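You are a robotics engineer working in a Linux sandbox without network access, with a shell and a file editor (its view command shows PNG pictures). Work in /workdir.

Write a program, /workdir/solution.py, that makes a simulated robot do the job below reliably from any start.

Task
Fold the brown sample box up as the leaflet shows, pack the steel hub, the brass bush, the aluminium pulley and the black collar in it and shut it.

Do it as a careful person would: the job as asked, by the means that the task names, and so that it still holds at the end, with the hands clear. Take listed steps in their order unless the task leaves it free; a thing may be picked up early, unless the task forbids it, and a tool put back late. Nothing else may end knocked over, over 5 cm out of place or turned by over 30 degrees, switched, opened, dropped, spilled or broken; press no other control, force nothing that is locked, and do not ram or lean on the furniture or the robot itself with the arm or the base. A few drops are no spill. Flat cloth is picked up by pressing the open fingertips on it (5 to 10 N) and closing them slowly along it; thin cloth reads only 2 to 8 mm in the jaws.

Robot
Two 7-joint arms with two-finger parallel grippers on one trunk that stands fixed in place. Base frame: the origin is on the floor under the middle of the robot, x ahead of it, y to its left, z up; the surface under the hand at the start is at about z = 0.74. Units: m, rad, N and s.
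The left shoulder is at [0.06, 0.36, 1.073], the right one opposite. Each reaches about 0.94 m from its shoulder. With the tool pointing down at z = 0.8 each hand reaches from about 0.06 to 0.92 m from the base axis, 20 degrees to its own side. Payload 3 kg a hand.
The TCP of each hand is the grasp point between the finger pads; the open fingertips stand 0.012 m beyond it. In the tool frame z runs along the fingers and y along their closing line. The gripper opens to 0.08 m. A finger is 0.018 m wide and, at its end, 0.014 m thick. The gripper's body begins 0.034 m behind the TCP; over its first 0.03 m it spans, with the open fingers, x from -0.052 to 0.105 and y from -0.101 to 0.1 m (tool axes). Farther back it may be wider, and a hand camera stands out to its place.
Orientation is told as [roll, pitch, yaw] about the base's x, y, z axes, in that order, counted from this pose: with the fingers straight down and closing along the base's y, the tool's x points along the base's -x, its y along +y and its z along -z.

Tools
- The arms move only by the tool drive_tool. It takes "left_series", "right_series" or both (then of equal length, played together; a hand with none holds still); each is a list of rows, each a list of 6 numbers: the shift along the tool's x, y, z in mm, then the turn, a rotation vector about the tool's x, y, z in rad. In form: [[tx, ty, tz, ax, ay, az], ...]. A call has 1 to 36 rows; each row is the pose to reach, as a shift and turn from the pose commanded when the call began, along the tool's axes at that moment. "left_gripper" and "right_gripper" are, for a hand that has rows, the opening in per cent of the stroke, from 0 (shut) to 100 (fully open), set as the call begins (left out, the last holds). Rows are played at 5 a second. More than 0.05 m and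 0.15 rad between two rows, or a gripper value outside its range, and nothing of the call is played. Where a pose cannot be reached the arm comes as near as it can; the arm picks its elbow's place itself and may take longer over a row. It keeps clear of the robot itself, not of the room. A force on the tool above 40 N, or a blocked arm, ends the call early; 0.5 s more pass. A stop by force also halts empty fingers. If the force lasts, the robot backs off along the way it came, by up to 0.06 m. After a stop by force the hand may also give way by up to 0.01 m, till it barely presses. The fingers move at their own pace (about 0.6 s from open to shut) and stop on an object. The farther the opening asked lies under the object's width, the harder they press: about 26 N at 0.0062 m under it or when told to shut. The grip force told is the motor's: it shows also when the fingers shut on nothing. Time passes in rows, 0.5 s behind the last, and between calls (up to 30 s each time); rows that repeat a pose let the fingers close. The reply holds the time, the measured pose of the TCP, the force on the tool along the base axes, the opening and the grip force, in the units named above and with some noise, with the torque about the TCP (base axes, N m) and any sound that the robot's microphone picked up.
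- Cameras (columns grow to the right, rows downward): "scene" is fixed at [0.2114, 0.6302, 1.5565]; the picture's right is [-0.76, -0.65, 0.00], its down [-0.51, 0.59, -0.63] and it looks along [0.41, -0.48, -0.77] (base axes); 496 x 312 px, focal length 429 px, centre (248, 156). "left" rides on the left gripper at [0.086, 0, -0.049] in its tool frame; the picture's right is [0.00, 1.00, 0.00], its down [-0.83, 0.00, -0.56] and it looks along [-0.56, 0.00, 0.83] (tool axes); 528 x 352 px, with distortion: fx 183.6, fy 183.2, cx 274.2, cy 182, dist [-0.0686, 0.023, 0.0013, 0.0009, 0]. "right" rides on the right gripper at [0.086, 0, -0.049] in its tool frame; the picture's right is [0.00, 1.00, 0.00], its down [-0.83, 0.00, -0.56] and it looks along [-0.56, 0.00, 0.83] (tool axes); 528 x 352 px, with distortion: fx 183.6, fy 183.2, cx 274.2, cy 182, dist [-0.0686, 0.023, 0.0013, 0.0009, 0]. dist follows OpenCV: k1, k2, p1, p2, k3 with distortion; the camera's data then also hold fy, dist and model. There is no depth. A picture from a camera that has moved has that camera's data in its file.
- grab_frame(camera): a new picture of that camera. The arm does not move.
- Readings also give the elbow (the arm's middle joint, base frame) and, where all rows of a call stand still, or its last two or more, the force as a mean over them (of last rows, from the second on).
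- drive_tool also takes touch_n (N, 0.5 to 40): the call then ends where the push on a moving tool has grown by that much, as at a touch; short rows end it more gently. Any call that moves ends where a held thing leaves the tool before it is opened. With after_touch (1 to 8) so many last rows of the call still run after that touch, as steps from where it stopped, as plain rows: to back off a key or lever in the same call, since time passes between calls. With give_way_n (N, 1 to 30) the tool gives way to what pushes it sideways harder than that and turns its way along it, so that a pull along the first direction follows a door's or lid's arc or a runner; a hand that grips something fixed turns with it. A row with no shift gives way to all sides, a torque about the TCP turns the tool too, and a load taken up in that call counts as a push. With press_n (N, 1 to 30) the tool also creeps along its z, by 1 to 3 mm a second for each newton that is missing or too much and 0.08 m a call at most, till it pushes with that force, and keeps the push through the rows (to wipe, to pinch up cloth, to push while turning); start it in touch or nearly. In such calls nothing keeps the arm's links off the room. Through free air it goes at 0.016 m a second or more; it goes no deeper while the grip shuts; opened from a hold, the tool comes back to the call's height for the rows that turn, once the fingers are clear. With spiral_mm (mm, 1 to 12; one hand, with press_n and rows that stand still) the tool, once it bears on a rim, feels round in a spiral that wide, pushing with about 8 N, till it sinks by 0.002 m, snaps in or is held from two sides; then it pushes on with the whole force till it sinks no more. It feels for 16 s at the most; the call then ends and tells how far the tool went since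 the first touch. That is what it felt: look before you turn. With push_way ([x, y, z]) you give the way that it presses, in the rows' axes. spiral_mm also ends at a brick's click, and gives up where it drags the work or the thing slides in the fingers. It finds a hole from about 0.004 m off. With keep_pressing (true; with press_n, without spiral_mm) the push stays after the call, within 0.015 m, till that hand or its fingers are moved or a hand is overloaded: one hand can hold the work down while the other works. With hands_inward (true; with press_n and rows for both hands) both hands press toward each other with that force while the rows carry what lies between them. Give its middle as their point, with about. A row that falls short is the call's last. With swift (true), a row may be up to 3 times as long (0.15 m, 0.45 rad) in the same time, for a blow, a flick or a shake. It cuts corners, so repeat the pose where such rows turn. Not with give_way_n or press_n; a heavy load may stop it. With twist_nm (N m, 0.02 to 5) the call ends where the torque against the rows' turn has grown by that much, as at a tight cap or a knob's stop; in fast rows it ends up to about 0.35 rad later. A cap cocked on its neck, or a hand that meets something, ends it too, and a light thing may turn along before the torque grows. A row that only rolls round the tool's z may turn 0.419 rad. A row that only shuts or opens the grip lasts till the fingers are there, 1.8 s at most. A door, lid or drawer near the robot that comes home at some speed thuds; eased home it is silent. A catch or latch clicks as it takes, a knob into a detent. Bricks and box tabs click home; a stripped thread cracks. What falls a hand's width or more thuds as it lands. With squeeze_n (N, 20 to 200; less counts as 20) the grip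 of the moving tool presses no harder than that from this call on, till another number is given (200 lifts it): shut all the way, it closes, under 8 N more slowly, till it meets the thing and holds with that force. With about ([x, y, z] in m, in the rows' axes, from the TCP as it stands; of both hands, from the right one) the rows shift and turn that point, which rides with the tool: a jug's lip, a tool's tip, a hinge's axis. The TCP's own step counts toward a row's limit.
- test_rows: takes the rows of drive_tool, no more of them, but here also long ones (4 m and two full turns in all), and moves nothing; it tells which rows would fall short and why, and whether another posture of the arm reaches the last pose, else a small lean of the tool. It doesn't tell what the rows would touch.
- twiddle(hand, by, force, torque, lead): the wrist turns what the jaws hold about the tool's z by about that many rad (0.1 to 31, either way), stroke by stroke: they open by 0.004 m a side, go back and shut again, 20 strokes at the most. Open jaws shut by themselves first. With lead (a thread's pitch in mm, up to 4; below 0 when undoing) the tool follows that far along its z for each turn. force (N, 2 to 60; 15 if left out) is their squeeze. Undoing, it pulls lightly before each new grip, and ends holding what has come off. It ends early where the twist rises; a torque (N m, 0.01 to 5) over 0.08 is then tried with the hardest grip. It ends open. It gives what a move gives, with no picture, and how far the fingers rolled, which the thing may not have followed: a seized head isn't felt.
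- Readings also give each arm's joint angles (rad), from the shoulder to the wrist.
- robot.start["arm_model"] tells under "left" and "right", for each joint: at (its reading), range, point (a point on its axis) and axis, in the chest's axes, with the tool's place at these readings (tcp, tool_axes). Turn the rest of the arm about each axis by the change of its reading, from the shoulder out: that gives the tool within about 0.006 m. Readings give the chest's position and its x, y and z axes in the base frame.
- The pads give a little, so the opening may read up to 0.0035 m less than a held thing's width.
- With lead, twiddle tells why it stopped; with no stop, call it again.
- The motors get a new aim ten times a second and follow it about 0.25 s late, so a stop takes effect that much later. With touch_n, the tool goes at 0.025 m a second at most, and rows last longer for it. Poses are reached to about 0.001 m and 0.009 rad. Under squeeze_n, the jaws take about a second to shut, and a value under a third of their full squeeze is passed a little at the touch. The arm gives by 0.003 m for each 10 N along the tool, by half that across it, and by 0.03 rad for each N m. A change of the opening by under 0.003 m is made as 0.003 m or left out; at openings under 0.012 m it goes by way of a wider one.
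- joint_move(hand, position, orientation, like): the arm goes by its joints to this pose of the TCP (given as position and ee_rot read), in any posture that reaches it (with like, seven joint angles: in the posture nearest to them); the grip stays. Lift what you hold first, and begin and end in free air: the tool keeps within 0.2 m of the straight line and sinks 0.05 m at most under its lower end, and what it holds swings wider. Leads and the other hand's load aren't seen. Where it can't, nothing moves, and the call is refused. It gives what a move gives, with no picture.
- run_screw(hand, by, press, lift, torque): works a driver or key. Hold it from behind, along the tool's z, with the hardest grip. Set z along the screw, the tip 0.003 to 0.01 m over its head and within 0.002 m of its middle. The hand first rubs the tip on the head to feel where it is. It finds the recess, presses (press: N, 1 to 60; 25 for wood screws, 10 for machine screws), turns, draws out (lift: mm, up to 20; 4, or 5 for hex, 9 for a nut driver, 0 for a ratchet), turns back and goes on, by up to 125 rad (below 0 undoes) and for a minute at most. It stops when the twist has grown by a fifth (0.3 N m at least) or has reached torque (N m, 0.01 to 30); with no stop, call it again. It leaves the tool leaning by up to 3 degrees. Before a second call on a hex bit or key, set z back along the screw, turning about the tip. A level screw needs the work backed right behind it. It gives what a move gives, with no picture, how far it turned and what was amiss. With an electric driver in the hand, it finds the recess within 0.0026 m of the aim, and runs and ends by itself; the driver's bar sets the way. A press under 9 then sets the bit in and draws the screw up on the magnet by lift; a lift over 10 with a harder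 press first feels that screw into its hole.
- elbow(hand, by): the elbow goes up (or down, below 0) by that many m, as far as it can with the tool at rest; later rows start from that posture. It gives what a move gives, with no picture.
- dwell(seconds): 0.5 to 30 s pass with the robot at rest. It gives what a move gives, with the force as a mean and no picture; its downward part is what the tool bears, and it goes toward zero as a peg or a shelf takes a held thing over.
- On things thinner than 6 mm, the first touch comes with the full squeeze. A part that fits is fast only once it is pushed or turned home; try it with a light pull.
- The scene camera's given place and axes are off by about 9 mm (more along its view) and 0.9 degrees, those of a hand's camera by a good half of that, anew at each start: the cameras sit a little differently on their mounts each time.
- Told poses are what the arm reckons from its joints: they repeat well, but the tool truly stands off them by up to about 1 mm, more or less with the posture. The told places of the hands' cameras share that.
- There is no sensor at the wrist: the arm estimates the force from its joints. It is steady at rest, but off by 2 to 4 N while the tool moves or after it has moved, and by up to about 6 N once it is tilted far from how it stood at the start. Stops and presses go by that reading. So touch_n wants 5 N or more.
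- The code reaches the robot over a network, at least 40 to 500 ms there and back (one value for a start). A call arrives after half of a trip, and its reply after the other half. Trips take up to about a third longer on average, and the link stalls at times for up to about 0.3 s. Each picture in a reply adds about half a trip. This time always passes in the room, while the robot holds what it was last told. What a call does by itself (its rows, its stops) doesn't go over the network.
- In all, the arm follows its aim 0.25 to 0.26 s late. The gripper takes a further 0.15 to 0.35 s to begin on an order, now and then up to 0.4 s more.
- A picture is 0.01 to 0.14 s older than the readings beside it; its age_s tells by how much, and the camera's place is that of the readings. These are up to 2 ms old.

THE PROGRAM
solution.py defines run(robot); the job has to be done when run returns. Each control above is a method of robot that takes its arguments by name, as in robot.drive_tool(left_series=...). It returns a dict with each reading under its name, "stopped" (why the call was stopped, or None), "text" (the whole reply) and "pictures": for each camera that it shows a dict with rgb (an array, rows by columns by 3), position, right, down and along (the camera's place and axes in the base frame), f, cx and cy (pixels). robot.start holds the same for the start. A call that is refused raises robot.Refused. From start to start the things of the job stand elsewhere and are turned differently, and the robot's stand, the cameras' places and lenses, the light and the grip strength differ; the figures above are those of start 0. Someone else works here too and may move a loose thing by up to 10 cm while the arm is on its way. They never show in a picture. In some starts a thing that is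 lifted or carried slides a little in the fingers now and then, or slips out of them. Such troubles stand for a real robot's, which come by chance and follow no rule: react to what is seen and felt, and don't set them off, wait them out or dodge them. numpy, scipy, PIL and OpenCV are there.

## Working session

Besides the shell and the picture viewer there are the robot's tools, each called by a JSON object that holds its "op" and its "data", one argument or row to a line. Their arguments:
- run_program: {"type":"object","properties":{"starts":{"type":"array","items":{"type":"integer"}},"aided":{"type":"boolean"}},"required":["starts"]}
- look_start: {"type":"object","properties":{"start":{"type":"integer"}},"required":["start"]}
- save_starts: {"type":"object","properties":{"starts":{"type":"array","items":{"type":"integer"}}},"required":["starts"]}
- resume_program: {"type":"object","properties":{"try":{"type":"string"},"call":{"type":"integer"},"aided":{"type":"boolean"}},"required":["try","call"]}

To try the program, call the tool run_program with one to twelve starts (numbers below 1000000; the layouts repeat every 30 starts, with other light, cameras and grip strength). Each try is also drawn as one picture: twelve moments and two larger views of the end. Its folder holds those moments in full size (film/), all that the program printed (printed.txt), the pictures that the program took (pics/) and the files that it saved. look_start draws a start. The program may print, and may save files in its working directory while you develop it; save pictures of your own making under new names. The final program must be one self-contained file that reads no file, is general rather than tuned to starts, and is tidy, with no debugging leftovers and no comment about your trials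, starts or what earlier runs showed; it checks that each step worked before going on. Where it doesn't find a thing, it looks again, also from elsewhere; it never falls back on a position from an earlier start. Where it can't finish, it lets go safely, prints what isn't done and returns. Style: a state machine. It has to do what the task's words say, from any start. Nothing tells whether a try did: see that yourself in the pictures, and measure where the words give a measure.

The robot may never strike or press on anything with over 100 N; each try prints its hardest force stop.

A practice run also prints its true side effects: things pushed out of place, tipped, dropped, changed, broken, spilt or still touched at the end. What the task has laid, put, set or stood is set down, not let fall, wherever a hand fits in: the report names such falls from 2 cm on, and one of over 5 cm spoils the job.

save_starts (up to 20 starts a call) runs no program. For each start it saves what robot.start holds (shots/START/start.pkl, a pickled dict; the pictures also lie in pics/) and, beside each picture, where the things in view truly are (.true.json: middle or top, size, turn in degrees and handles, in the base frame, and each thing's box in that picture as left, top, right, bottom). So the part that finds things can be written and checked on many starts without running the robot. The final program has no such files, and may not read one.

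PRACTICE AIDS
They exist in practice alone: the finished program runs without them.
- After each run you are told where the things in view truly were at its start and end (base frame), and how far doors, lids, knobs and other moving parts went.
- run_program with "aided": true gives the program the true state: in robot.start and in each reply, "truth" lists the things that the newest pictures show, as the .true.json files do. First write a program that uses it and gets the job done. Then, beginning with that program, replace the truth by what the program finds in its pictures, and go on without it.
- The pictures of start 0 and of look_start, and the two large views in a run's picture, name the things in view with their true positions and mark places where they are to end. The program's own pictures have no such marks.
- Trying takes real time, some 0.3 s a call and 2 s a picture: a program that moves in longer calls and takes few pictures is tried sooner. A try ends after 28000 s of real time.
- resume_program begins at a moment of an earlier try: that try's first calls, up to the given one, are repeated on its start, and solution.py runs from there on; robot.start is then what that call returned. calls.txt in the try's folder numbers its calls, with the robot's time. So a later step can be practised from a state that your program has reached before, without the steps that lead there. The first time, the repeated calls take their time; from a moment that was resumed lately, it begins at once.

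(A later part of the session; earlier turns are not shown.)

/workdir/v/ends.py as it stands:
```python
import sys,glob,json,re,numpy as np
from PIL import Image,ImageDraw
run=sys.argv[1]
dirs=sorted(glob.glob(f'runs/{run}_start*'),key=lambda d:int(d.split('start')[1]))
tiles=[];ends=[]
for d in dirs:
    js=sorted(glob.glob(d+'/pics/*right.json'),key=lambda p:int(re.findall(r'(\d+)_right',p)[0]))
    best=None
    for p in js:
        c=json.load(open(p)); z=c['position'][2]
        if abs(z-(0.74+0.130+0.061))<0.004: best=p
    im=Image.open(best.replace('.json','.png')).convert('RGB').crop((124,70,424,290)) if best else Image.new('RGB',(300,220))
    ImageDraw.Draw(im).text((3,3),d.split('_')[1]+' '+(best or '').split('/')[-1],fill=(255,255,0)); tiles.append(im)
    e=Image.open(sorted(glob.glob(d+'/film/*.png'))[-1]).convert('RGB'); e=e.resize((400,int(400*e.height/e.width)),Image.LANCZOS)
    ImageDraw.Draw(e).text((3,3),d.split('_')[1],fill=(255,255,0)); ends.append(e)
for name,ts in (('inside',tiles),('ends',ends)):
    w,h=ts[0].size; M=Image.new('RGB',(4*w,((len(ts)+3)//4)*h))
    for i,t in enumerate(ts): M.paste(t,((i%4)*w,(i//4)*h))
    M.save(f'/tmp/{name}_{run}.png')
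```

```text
truly, at the start (base frame, m): brown sample box middle [0.508, 0.172, 0.741], turned -31.0 degrees; steel hub middle [0.37, -0.032, 0.75], turned -3.0 degrees; brown sample box inside top [0.509, 0.174, 0.743], turned -31.0 degrees; brass bush middle [0.427, -0.158, 0.75], turned -164.0 degrees; aluminium pulley middle [0.633, -0.004, 0.75], turned 61.0 degrees; black collar middle [0.651, -0.132, 0.748], turned -135.0 degrees; brown sample box back wall middle [0.56, 0.259, 0.741], turned to -0.0 degrees (shut 90.0, open 0.0); brown sample box right side middle [0.604, 0.116, 0.741], turned to 0.0 degrees (shut 90.0, open 0.0); brown sample box right back ear middle [0.654, 0.202, 0.741], turned to 0.0 degrees (shut 90.0, open 0.0); brown sample box front wall middle [0.457, 0.085, 0.741], turned to -0.0 degrees (shut 90.0, open 0.0); brown sample box left side middle [0.413, 0.228, 0.741], turned to 0.0 degrees (shut 90.0, open 0.0); brown sample box right front ear middle [0.551, 0.028, 0.741], turned to -0.0 degrees (shut 90.0, open 0.0); brown sample box left back ear middle [0.464, 0.315, 0.741], turned to 0.0 degrees (shut 90.0, open 0.0); brown sample box lid middle [0.608, 0.341, 0.741], turned to 0.0 degrees (shut 90.0, open 0.0); brown sample box right lid wing middle [0.696, 0.293, 0.741], turned to 0.0 degrees (shut 90.0, open 0.0); brown sample box wall top middle [0.443, 0.062, 0.741], turned to -0.0 degrees (shut 90.0, open 0.0)
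truly, at the end (base frame, m): brown sample box right lid wing middle [0.496, -0.153, 0.773], turned to 93.9 degrees (shut 90.0, open 0.0); brown sample box left lid wing middle [0.352, -0.076, 0.773], turned to 87.6 degrees (shut 90.0, open 0.0); brown sample box right side middle [0.499, -0.16, 0.766], turned to 89.1 degrees (shut 90.0, open 0.0); brown sample box left side middle [0.346, -0.077, 0.766], turned to 89.1 degrees (shut 90.0, open 0.0); brown sample box lid middle [0.426, -0.112, 0.791], turned to 91.6 degrees (shut 90.0, open 0.0); brown sample box back wall middle [0.46, -0.05, 0.766], turned to 87.3 degrees (shut 90.0, open 0.0); brown sample box wall top middle [0.388, -0.183, 0.79], turned to 80.8 degrees (shut 90.0, open 0.0); brown sample box inner wall middle [0.39, -0.18, 0.767], turned to 98.2 degrees (shut 90.0, open 0.0); brown sample box front wall middle [0.386, -0.186, 0.766], turned to 89.5 degrees (shut 90.0, open 0.0); leaflet middle [0.893, 0.127, 0.873], turned -88.0 degrees
truly, parts that move: brown sample box back wall turns from 90 (shut) to 0 (open) degrees: -0 at the start, -0.6 to 90.5 on the way, 87.3 at the end; brown sample box right side turns from 90 (shut) to 0 (open) degrees: 0 at the start, 0 to 144.4 on the way, 89.1 at the end; brown sample box right back ear turns from 90 (shut) to 0 (open) degrees: 0 at the start, -18.7 to 141.1 on the way, 89.4 at the end; brown sample box front wall turns from 90 (shut) to 0 (open) degrees: -0 at the start, -0 to 91.4 on the way, 89.5 at the end; brown sample box left side turns from 90 (shut) to 0 (open) degrees: 0 at the start, 0 to 142.7 on the way, 89.1 at the end; brown sample box right front ear turns from 90 (shut) to 0 (open) degrees: -0 at the start, -18.4 to 140.6 on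 the way, 89.6 at the end; brown sample box left back ear turns from 90 (shut) to 0 (open) degrees: 0 at the start, -13.9 to 142.1 on the way, 89.4 at the end; brown sample box lid turns from 90 (shut) to 0 (open) degrees: 0 at the start, -0.3 to 91.7 on the way, 91.6 at the end
Setback while packing the parts: stopped in row 1 (right hand): the force on the tool passed its limit at 40 N (the readings are from after the stop); the commanded pose is now the measured one
The box is folded, packed and shut.

start 158: the program ran to its end; ended at 1843 s after 776 calls; force stops 0; side effects: none; picture: runs/123_start158/film.png
truly, at the start (base frame, m): brown sample box middle [0.515, 0.23, 0.741], turned -14.0 degrees; steel hub middle [0.421, -0.121, 0.75], turned 141.0 degrees; brown sample box inside top [0.515, 0.232, 0.743], turned -14.0 degrees; brass bush middle [0.671, 0.089, 0.75], turned 161.0 degrees; aluminium pulley middle [0.641, -0.01, 0.75], turned 142.0 degrees; black collar middle [0.403, -0.023, 0.748], turned 111.0 degrees; brown sample box lid middle [0.563, 0.421, 0.741], turned to 0.0 degrees (shut 90.0, open 0.0); brown sample box back wall middle [0.54, 0.328, 0.741], turned to -0.0 degrees (shut 90.0, open 0.0); brown sample box left lid wing middle [0.467, 0.448, 0.741], turned to 0.0 degrees (shut 90.0, open 0.0); brown sample box left back ear middle [0.432, 0.355, 0.741], turned to 0.0 degrees (shut 90.0, open 0.0); brown sample box right lid wing middle [0.661, 0.399, 0.741], turned to 0.0 degrees (shut 90.0, open 0.0); brown sample box lid flap middle [0.585, 0.509, 0.741], turned to 0.0 degrees (shut 90.0, open 0.0); brown sample box right back ear middle [0.647, 0.301, 0.741], turned to 0.0 degrees (shut 90.0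, open 0.0); brown sample box left side middle [0.408, 0.258, 0.741], turned to 0.0 degrees (shut 90.0, open 0.0); brown sample box right side middle [0.622, 0.203, 0.741], turned to 0.0 degrees (shut 90.0, open 0.0); leaflet middle [0.832, 0.352, 0.873], turned -98.0 degrees
truly, at the end (base frame, m): brown sample box left lid wing middle [0.359, -0.08, 0.771], turned to 91.7 degrees (shut 90.0, open 0.0); brown sample box right lid wing middle [0.505, -0.153, 0.771], turned to 91.7 degrees (shut 90.0, open 0.0); brown sample box left side middle [0.353, -0.081, 0.766], turned to 89.3 degrees (shut 90.0, open 0.0); brown sample box right side middle [0.508, -0.159, 0.766], turned to 89.3 degrees (shut 90.0, open 0.0); brown sample box lid middle [0.434, -0.114, 0.789], turned to 92.9 degrees (shut 90.0, open 0.0); brown sample box back wall middle [0.465, -0.051, 0.766], turned to 87.4 degrees (shut 90.0, open 0.0); brown sample box wall top middle [0.397, -0.186, 0.79], turned to 81.0 degrees (shut 90.0, open 0.0); brown sample box inner wall middle [0.399, -0.183, 0.767], turned to 98.0 degrees (shut 90.0, open 0.0); brown sample box front wall middle [0.396, -0.189, 0.766], turned to 89.5 degrees (shut 90.0, open 0.0)
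truly, parts that move: brown sample box lid turns from 90 (shut) to 0 (open) degrees: 0 at the start, -0.3 to 92.9 on the way, 92.9 at the end; brown sample box back wall turns from 90 (shut) to 0 (open) degrees: -0 at the start, -0.9 to 90.5 on the way, 87.4 at the end; brown sample box left lid wing turns from 90 (shut) to 0 (open) degrees: 0 at the start, 0 to 154.9 on the way, 91.7 at the end; brown sample box left back ear turns from 90 (shut) to 0 (open) degrees: 0 at the start, -17.2 to 143.6 on the way, 89.5 at the end; brown sample box right lid wing turns from 90 (shut) to 0 (open) degrees: 0 at the start, 0 to 155 on the way, 91.7 at the end; brown sample box lid flap turns from 90 (shut) to 0 (open) degrees: 0 at the start, 0 to 102 on the way, 86.7 at the end; brown sample box right back ear turns from 90 (shut) to 0 (open) degrees: 0 at the start, -16.4 to 143.2 on the way, 89.5 at the end; brown sample box left side turns from 90 (shut) to 0 (open) degrees: 0 at the start, 0 to 143.8 on the way, 89.3 at the end
The box is folded, packed and shut.

start 160: the program ran to its end; ended at 2060 s after 809 calls; force stops 0; side effects: none; picture: runs/123_start160/film.png
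truly, at the start (base frame, m): brown sample box middle [0.658, 0.276, 0.741], turned 157.0 degrees; steel hub middle [0.614, -0.221, 0.75], turned 62.0 degrees; brown sample box inside top [0.658, 0.275, 0.743], turned 157.0 degrees; brass bush middle [0.824, -0.016, 0.75], turned 143.0 degrees; aluminium pulley middle [0.8, -0.243, 0.75], turned 126.0 degrees; black collar middle [0.628, -0.142, 0.748], turned -124.0 degrees; brown sample box back wall middle [0.62, 0.183, 0.741], turned to -0.0 degrees (shut 90.0, open 0.0); brown sample box left side middle [0.76, 0.234, 0.741], turned to 0.0 degrees (shut 90.0, open 0.0); brown sample box right side middle [0.556, 0.319, 0.741], turned to 0.0 degrees (shut 90.0, open 0.0); brown sample box left back ear middle [0.722, 0.141, 0.741], turned to 0.0 degrees (shut 90.0, open 0.0); brown sample box right back ear middle [0.518, 0.226, 0.741], turned to 0.0 degrees (shut 90.0, open 0.0); brown sample box front wall middle [0.697, 0.369, 0.741], turned to -0.0 degrees (shut 90.0, open 0.0); brown sample box lid middle [0.583, 0.095, 0.741], turned to 0.0 degrees (shut 90.0, open 0.0); brown sample box wall top middle [0.708, 0.395, 0.741], turned to -0.0 degrees (shut 90.0, open 0.0); brown sample box left front ear middle [0.8, 0.328, 0.741], turned to -0.0 degrees (shut 90.0, open 0.0); brown sample box right front ear middle [0.596, 0.413, 0.741], turned to -0.0 degrees (shut 90.0, open 0.0)
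truly, at the end (base frame, m): brown sample box left lid wing middle [0.516, -0.091, 0.771], turned to 91.8 degrees (shut 90.0, open 0.0); brown sample box right lid wing middle [0.66, -0.165, 0.771], turned to 94.0 degrees (shut 90.0, open 0.0); brown sample box right side middle [0.664, -0.171, 0.766], turned to 89.2 degrees (shut 90.0, open 0.0); brown sample box left side middle [0.51, -0.091, 0.766], turned to 89.2 degrees (shut 90.0, open 0.0); brown sample box lid middle [0.59, -0.125, 0.789], turned to 92.3 degrees (shut 90.0, open 0.0); brown sample box back wall middle [0.622, -0.062, 0.766], turned to 88.0 degrees (shut 90.0, open 0.0); brown sample box wall top middle [0.553, -0.197, 0.79], turned to 79.0 degrees (shut 90.0, open 0.0); brown sample box inner wall middle [0.555, -0.193, 0.767], turned to 100.0 degrees (shut 90.0, open 0.0); brown sample box front wall middle [0.552, -0.199, 0.766], turned to 89.5 degrees (shut 90.0, open 0.0)
truly, parts that move: brown sample box back wall turns from 90 (shut) to 0 (open) degrees: -0 at the start, -0.6 to 90.5 on the way, 88 at the end; brown sample box left side turns from 90 (shut) to 0 (open) degrees: 0 at the start, 0 to 143.1 on the way, 89.2 at the end; brown sample box right side turns from 90 (shut) to 0 (open) degrees: 0 at the start, 0 to 143.1 on the way, 89.2 at the end; brown sample box left back ear turns from 90 (shut) to 0 (open) degrees: 0 at the start, -14.8 to 140.7 on the way, 89.4 at the end; brown sample box right back ear turns from 90 (shut) to 0 (open) degrees: 0 at the start, -14.8 to 142 on the way, 89.4 at the end; brown sample box front wall turns from 90 (shut) to 0 (open) degrees: -0 at the start, -0 to 91.6 on the way, 89.5 at the end; brown sample box lid turns from 90 (shut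) to 0 (open) degrees: 0 at the start, -0.3 to 92.3 on the way, 92.3 at the end; brown sample box wall top turns from 90 (shut) to 0 (open) degrees: -0 at the start, -0.2 to 79.7 on the way, 79 at the end
The box is folded, packed and shut.

start 161: the program ran to its end; ended at 1752 s after 710 calls; force stops 0; side effects: none; picture: runs/123_start161/film.png
truly, at the start (base frame, m): brown sample box middle [0.512, 0.12, 0.741], turned 34.0 degrees; steel hub middle [0.472, -0.089, 0.75], turned 9.0 degrees; brown sample box inside top [0.511, 0.121, 0.743], turned 34.0 degrees; brass bush middle [0.589, -0.254, 0.75], turned -46.0 degrees; aluminium pulley middle [0.738, -0.125, 0.75], turned 130.0 degrees; black collar middle [0.629, -0.12, 0.748], turned -82.0 degrees; brown sample box right back ear middle [0.548, 0.265, 0.741], turned to 0.0 degrees (shut 90.0, open 0.0); brown sample box right side middle [0.604, 0.182, 0.741], turned to 0.0 degrees (shut 90.0, open 0.0); brown sample box back wall middle [0.456, 0.204, 0.741], turned to -0.0 degrees (shut 90.0, open 0.0); brown sample box right lid wing middle [0.484, 0.342, 0.741], turned to 0.0 degrees (shut 90.0, open 0.0); brown sample box right front ear middle [0.66, 0.096, 0.741], turned to -0.0 degrees (shut 90.0, open 0.0); brown sample box lid middle [0.402, 0.283, 0.741], turned to -0.0 degrees (shut 90.0, open 0.0); brown sample box front wall middle [0.568, 0.036, 0.741], turned to -0.0 degrees (shut 90.0, open 0.0); brown sample box wall top middle [0.583, 0.014, 0.741], turned to -0.0 degrees (shut 90.0, open 0.0); brown sample box left back ear middle [0.364, 0.142, 0.741], turned to 0.0 degrees (shut 90.0, open 0.0); brown sample box left side middle [0.42, 0.059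, 0.741], turned to 0.0 degrees (shut 90.0, open 0.0)
truly, at the end (base frame, m): brown sample box right lid wing middle [0.542, -0.169, 0.771], turned to 94.6 degrees (shut 90.0, open 0.0); brown sample box left lid wing middle [0.401, -0.089, 0.771], turned to 89.6 degrees (shut 90.0, open 0.0); brown sample box right side middle [0.545, -0.176, 0.766], turned to 89.2 degrees (shut 90.0, open 0.0); brown sample box left side middle [0.395, -0.089, 0.766], turned to 89.2 degrees (shut 90.0, open 0.0); brown sample box lid middle [0.473, -0.127, 0.789], turned to 92.1 degrees (shut 90.0, open 0.0); brown sample box back wall middle [0.509, -0.065, 0.766], turned to 88.0 degrees (shut 90.0, open 0.0); brown sample box wall top middle [0.434, -0.196, 0.79], turned to 79.9 degrees (shut 90.0, open 0.0); brown sample box inner wall middle [0.435, -0.193, 0.767], turned to 99.2 degrees (shut 90.0, open 0.0); brown sample box front wall middle [0.432, -0.199, 0.766], turned to 89.5 degrees (shut 90.0, open 0.0)
truly, parts that move: brown sample box right back ear turns from 90 (shut) to 0 (open) degrees: 0 at the start, -14.4 to 143.5 on the way, 89.4 at the end; brown sample box right side turns from 90 (shut) to 0 (open) degrees: 0 at the start, 0 to 142.9 on the way, 89.2 at the end; brown sample box back wall turns from 90 (shut) to 0 (open) degrees: -0 at the start, -0.7 to 90.5 on the way, 88 at the end; brown sample box right lid wing turns from 90 (shut) to 0 (open) degrees: 0 at the start, 0 to 158.5 on the way, 94.6 at the end; brown sample box right front ear turns from 90 (shut) to 0 (open) degrees: -0 at the start, -14.1 to 141.2 on the way, 89.6 at the end; brown sample box lid turns from 90 (shut) to 0 (open) degrees: -0 at the start, -0.3 to 92.1 on the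 way, 92.1 at the end; brown sample box front wall turns from 90 (shut) to 0 (open) degrees: -0 at the start, -0 to 91.3 on the way, 89.5 at the end; brown sample box wall top turns from 90 (shut) to 0 (open) degrees: -0 at the start, -0.2 to 79.9 on the way, 79.9 at the end
The box is folded, packed and shut.

start 162: the program ran to its end; ended at 1595 s after 690 calls; force stops 0; side effects: none; picture: runs/123_start162/film.png
truly, at the start (base frame, m): brown sample box middle [0.564, 0.275, 0.741], turned 16.0 degrees; steel hub middle [0.447, -0.002, 0.75], turned 34.0 degrees; brown sample box inside top [0.564, 0.276, 0.743], turned 16.0 degrees; brass bush middle [0.623, -0.124, 0.75], turned -63.0 degrees; aluminium pulley middle [0.554, 0.001, 0.75], turned -21.0 degrees; black collar middle [0.766, -0.066, 0.748], turned 54.0 degrees; brown sample box left side middle [0.458, 0.244, 0.741], turned to 0.0 degrees (shut 90.0, open 0.0); brown sample box left back ear middle [0.43, 0.34, 0.741], turned to 0.0 degrees (shut 90.0, open 0.0); brown sample box left front ear middle [0.487, 0.145, 0.741], turned to -0.0 degrees (shut 90.0, open 0.0); brown sample box back wall middle [0.536, 0.371, 0.741], turned to -0.0 degrees (shut 90.0, open 0.0); brown sample box front wall middle [0.593, 0.178, 0.741], turned to -0.0 degrees (shut 90.0, open 0.0); brown sample box wall top middle [0.6, 0.152, 0.741], turned to -0.0 degrees (shut 90.0, open 0.0); brown sample box inner wall middle [0.608, 0.126, 0.741], turned to 0.0 degrees (shut 90.0, open 0.0); brown sample box right side middle [0.67, 0.306, 0.741], turned to 0.0 degrees (shut 90.0, open 0.0); brown sample box left lid wing middle [0.412, 0.438, 0.741], turned to 0.0 degrees (shut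 90.0, open 0.0); brown sample box lid middle [0.509, 0.463, 0.741], turned to 0.0 degrees (shut 90.0, open 0.0)
truly, at the end (base frame, m): brown sample box left lid wing middle [0.401, -0.091, 0.771], turned to 91.0 degrees (shut 90.0, open 0.0); brown sample box right lid wing middle [0.545, -0.166, 0.771], turned to 94.7 degrees (shut 90.0, open 0.0); brown sample box left side middle [0.394, -0.093, 0.766], turned to 89.3 degrees (shut 90.0, open 0.0); brown sample box right side middle [0.548, -0.173, 0.766], turned to 89.3 degrees (shut 90.0, open 0.0); brown sample box lid middle [0.475, -0.126, 0.789], turned to 93.1 degrees (shut 90.0, open 0.0); brown sample box back wall middle [0.507, -0.064, 0.766], turned to 87.4 degrees (shut 90.0, open 0.0); brown sample box wall top middle [0.437, -0.198, 0.79], turned to 78.9 degrees (shut 90.0, open 0.0); brown sample box inner wall middle [0.439, -0.194, 0.767], turned to 100.1 degrees (shut 90.0, open 0.0); brown sample box front wall middle [0.436, -0.201, 0.766], turned to 89.5 degrees (shut 90.0, open 0.0)
truly, parts that move: brown sample box left side turns from 90 (shut) to 0 (open) degrees: 0 at the start, 0 to 142.7 on the way, 89.3 at the end; brown sample box left back ear turns from 90 (shut) to 0 (open) degrees: 0 at the start, -14 to 143 on the way, 89.4 at the end; brown sample box left front ear turns from 90 (shut) to 0 (open) degrees: -0 at the start, -13.7 to 144.4 on the way, 89.6 at the end; brown sample box back wall turns from 90 (shut) to 0 (open) degrees: -0 at the start, -0.9 to 90.5 on the way, 87.4 at the end; brown sample box front wall turns from 90 (shut) to 0 (open) degrees: -0 at the start, -0 to 92.1 on the way, 89.5 at the end; brown sample box wall top turns from 90 (shut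) to 0 (open) degrees: -0 at the start, -0.2 to 79.5 on the way, 78.9 at the end; brown sample box inner wall turns from 90 (shut) to 0 (open) degrees: 0 at the start, 0 to 119 on the way, 100.1 at the end; brown sample box right side turns from 90 (shut) to 0 (open) degrees: 0 at the start, 0 to 143.6 on the way, 89.3 at the end
The box is folded, packed and shut.

start 163: the program ran to its end; ended at 1651 s after 700 calls; force stops 0; side effects: none; picture: runs/123_start163/film.png
truly, at the start (base frame, m): brown sample box middle [0.508, 0.152, 0.741], turned 0.0 degrees; steel hub middle [0.575, -0.122, 0.75], turned 137.0 degrees; brown sample box inside top [0.508, 0.153, 0.743], turned 0.0 degrees; brass bush middle [0.431, -0.042, 0.75], turned -177.0 degrees; aluminium pulley middle [0.55, -0.25, 0.75], turned -21.0 degrees; black collar middle [0.46, -0.185, 0.748], turned 71.0 degrees; brown sample box right side middle [0.619, 0.152, 0.741], turned to 0.0 degrees (shut 90.0, open 0.0); brown sample box right front ear middle [0.619, 0.05, 0.741], turned to -0.0 degrees (shut 90.0, open 0.0); brown sample box front wall middle [0.509, 0.051, 0.741], turned to -0.0 degrees (shut 90.0, open 0.0); brown sample box right back ear middle [0.618, 0.252, 0.741], turned to 0.0 degrees (shut 90.0, open 0.0); brown sample box wall top middle [0.509, 0.023, 0.741], turned to -0.0 degrees (shut 90.0, open 0.0); brown sample box back wall middle [0.508, 0.252, 0.741], turned to -0.0 degrees (shut 90.0, open 0.0); brown sample box inner wall middle [0.509, -0.003, 0.741], turned to 0.0 degrees (shut 90.0, open 0.0); leaflet middle [0.846, 0.263, 0.873], turned -79.0 degrees; brown sample box left side middle [0.398, 0.151, 0.741], turned to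 0.0 degrees (shut 90.0, open 0.0); brown sample box left front ear middle [0.398, 0.049, 0.741], turned to -0.0 degrees (shut 90.0, open 0.0)
truly, at the end (base frame, m): brown sample box right lid wing middle [0.505, -0.156, 0.771], turned to 92.8 degrees (shut 90.0, open 0.0); brown sample box left lid wing middle [0.36, -0.083, 0.77], turned to 91.4 degrees (shut 90.0, open 0.0); brown sample box right side middle [0.508, -0.163, 0.766], turned to 89.3 degrees (shut 90.0, open 0.0); brown sample box left side middle [0.353, -0.084, 0.766], turned to 89.3 degrees (shut 90.0, open 0.0); brown sample box lid middle [0.434, -0.117, 0.789], turned to 93.1 degrees (shut 90.0, open 0.0); brown sample box back wall middle [0.466, -0.054, 0.766], turned to 87.4 degrees (shut 90.0, open 0.0); brown sample box wall top middle [0.398, -0.189, 0.79], turned to 78.7 degrees (shut 90.0, open 0.0); brown sample box inner wall middle [0.4, -0.186, 0.767], turned to 100.3 degrees (shut 90.0, open 0.0); brown sample box front wall middle [0.396, -0.192, 0.766], turned to 89.5 degrees (shut 90.0, open 0.0)
truly, parts that move: brown sample box right side turns from 90 (shut) to 0 (open) degrees: 0 at the start, 0 to 141.7 on the way, 89.3 at the end; brown sample box right front ear turns from 90 (shut) to 0 (open) degrees: -0 at the start, -11.5 to 141.7 on the way, 89.6 at the end; brown sample box front wall turns from 90 (shut) to 0 (open) degrees: -0 at the start, -0 to 91.9 on the way, 89.5 at the end; brown sample box right back ear turns from 90 (shut) to 0 (open) degrees: 0 at the start, -11.8 to 141.2 on the way, 89.4 at the end; brown sample box wall top turns from 90 (shut) to 0 (open) degrees: -0 at the start, -0.2 to 79.6 on the way, 78.7 at the end; brown sample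 box back wall turns from 90 (shut) to 0 (open) degrees: -0 at the start, -1 to 90.5 on the way, 87.4 at the end; brown sample box inner wall turns from 90 (shut) to 0 (open) degrees: 0 at the start, 0 to 119.4 on the way, 100.3 at the end; brown sample box left side turns from 90 (shut) to 0 (open) degrees: 0 at the start, 0 to 142.1 on the way, 89.3 at the end
The box is folded, packed and shut.
```

```bash
cd /workdir; md5sum solution.py; python3 v/ends.py 123; cat runs/123_start1{50,56,57}/printed.txt | cut -c1-160
```

```text
2483b700d435c3371dd55bcaa5d785aa  solution.py
Setback while laying the blank ready: stopped in row 6 (right hand): the held thing left the tool; the commanded pose is now the measured one
Setback while folding the sides up: the edge of the card was not felt
The box is folded, packed and shut.
The box is folded, packed and shut.
Setback while packing the parts: stopped in row 1 (right hand): the force on the tool passed its limit at 40 N (the readings are from after the stop); the comma
The box is folded, packed and shut.
```

View /tmp/inside_123.png

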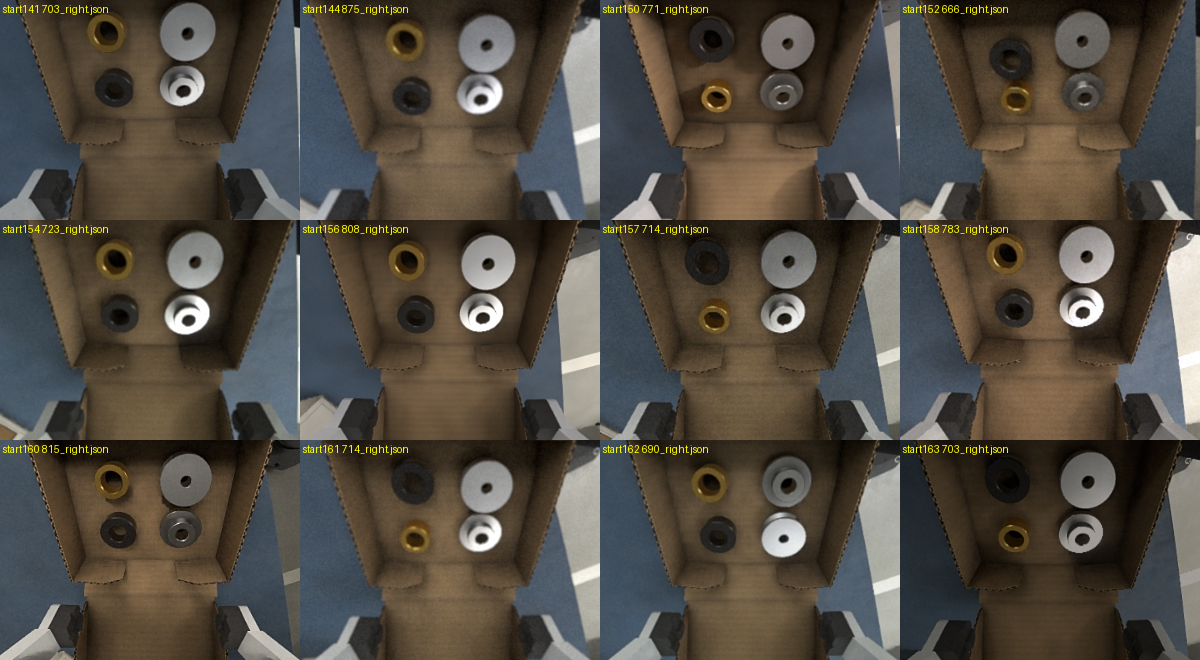

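View /tmp/ends_123.png

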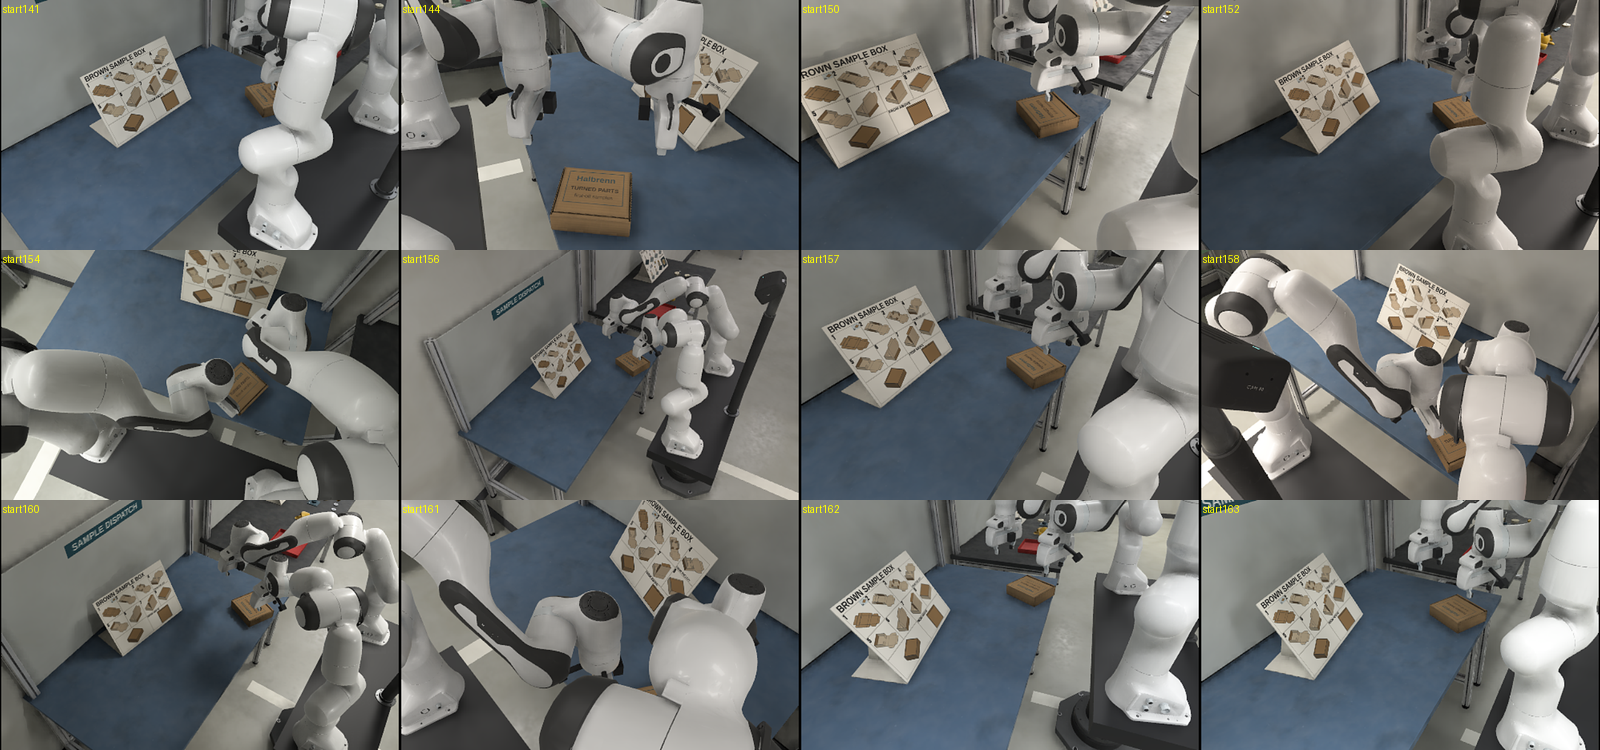

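```bash
cd /workdir && md5sum solution.py /tmp/solution_123.py && python3 -m py_compile solution.py && wc -l solution.py && grep -nE "open\(|truth|pickle|imwrite|\.save\(" solution.py | head
```

```text
2483b700d435c3371dd55bcaa5d785aa  solution.py
2483b700d435c3371dd55bcaa5d785aa  /tmp/solution_123.py
1833 solution.py
```

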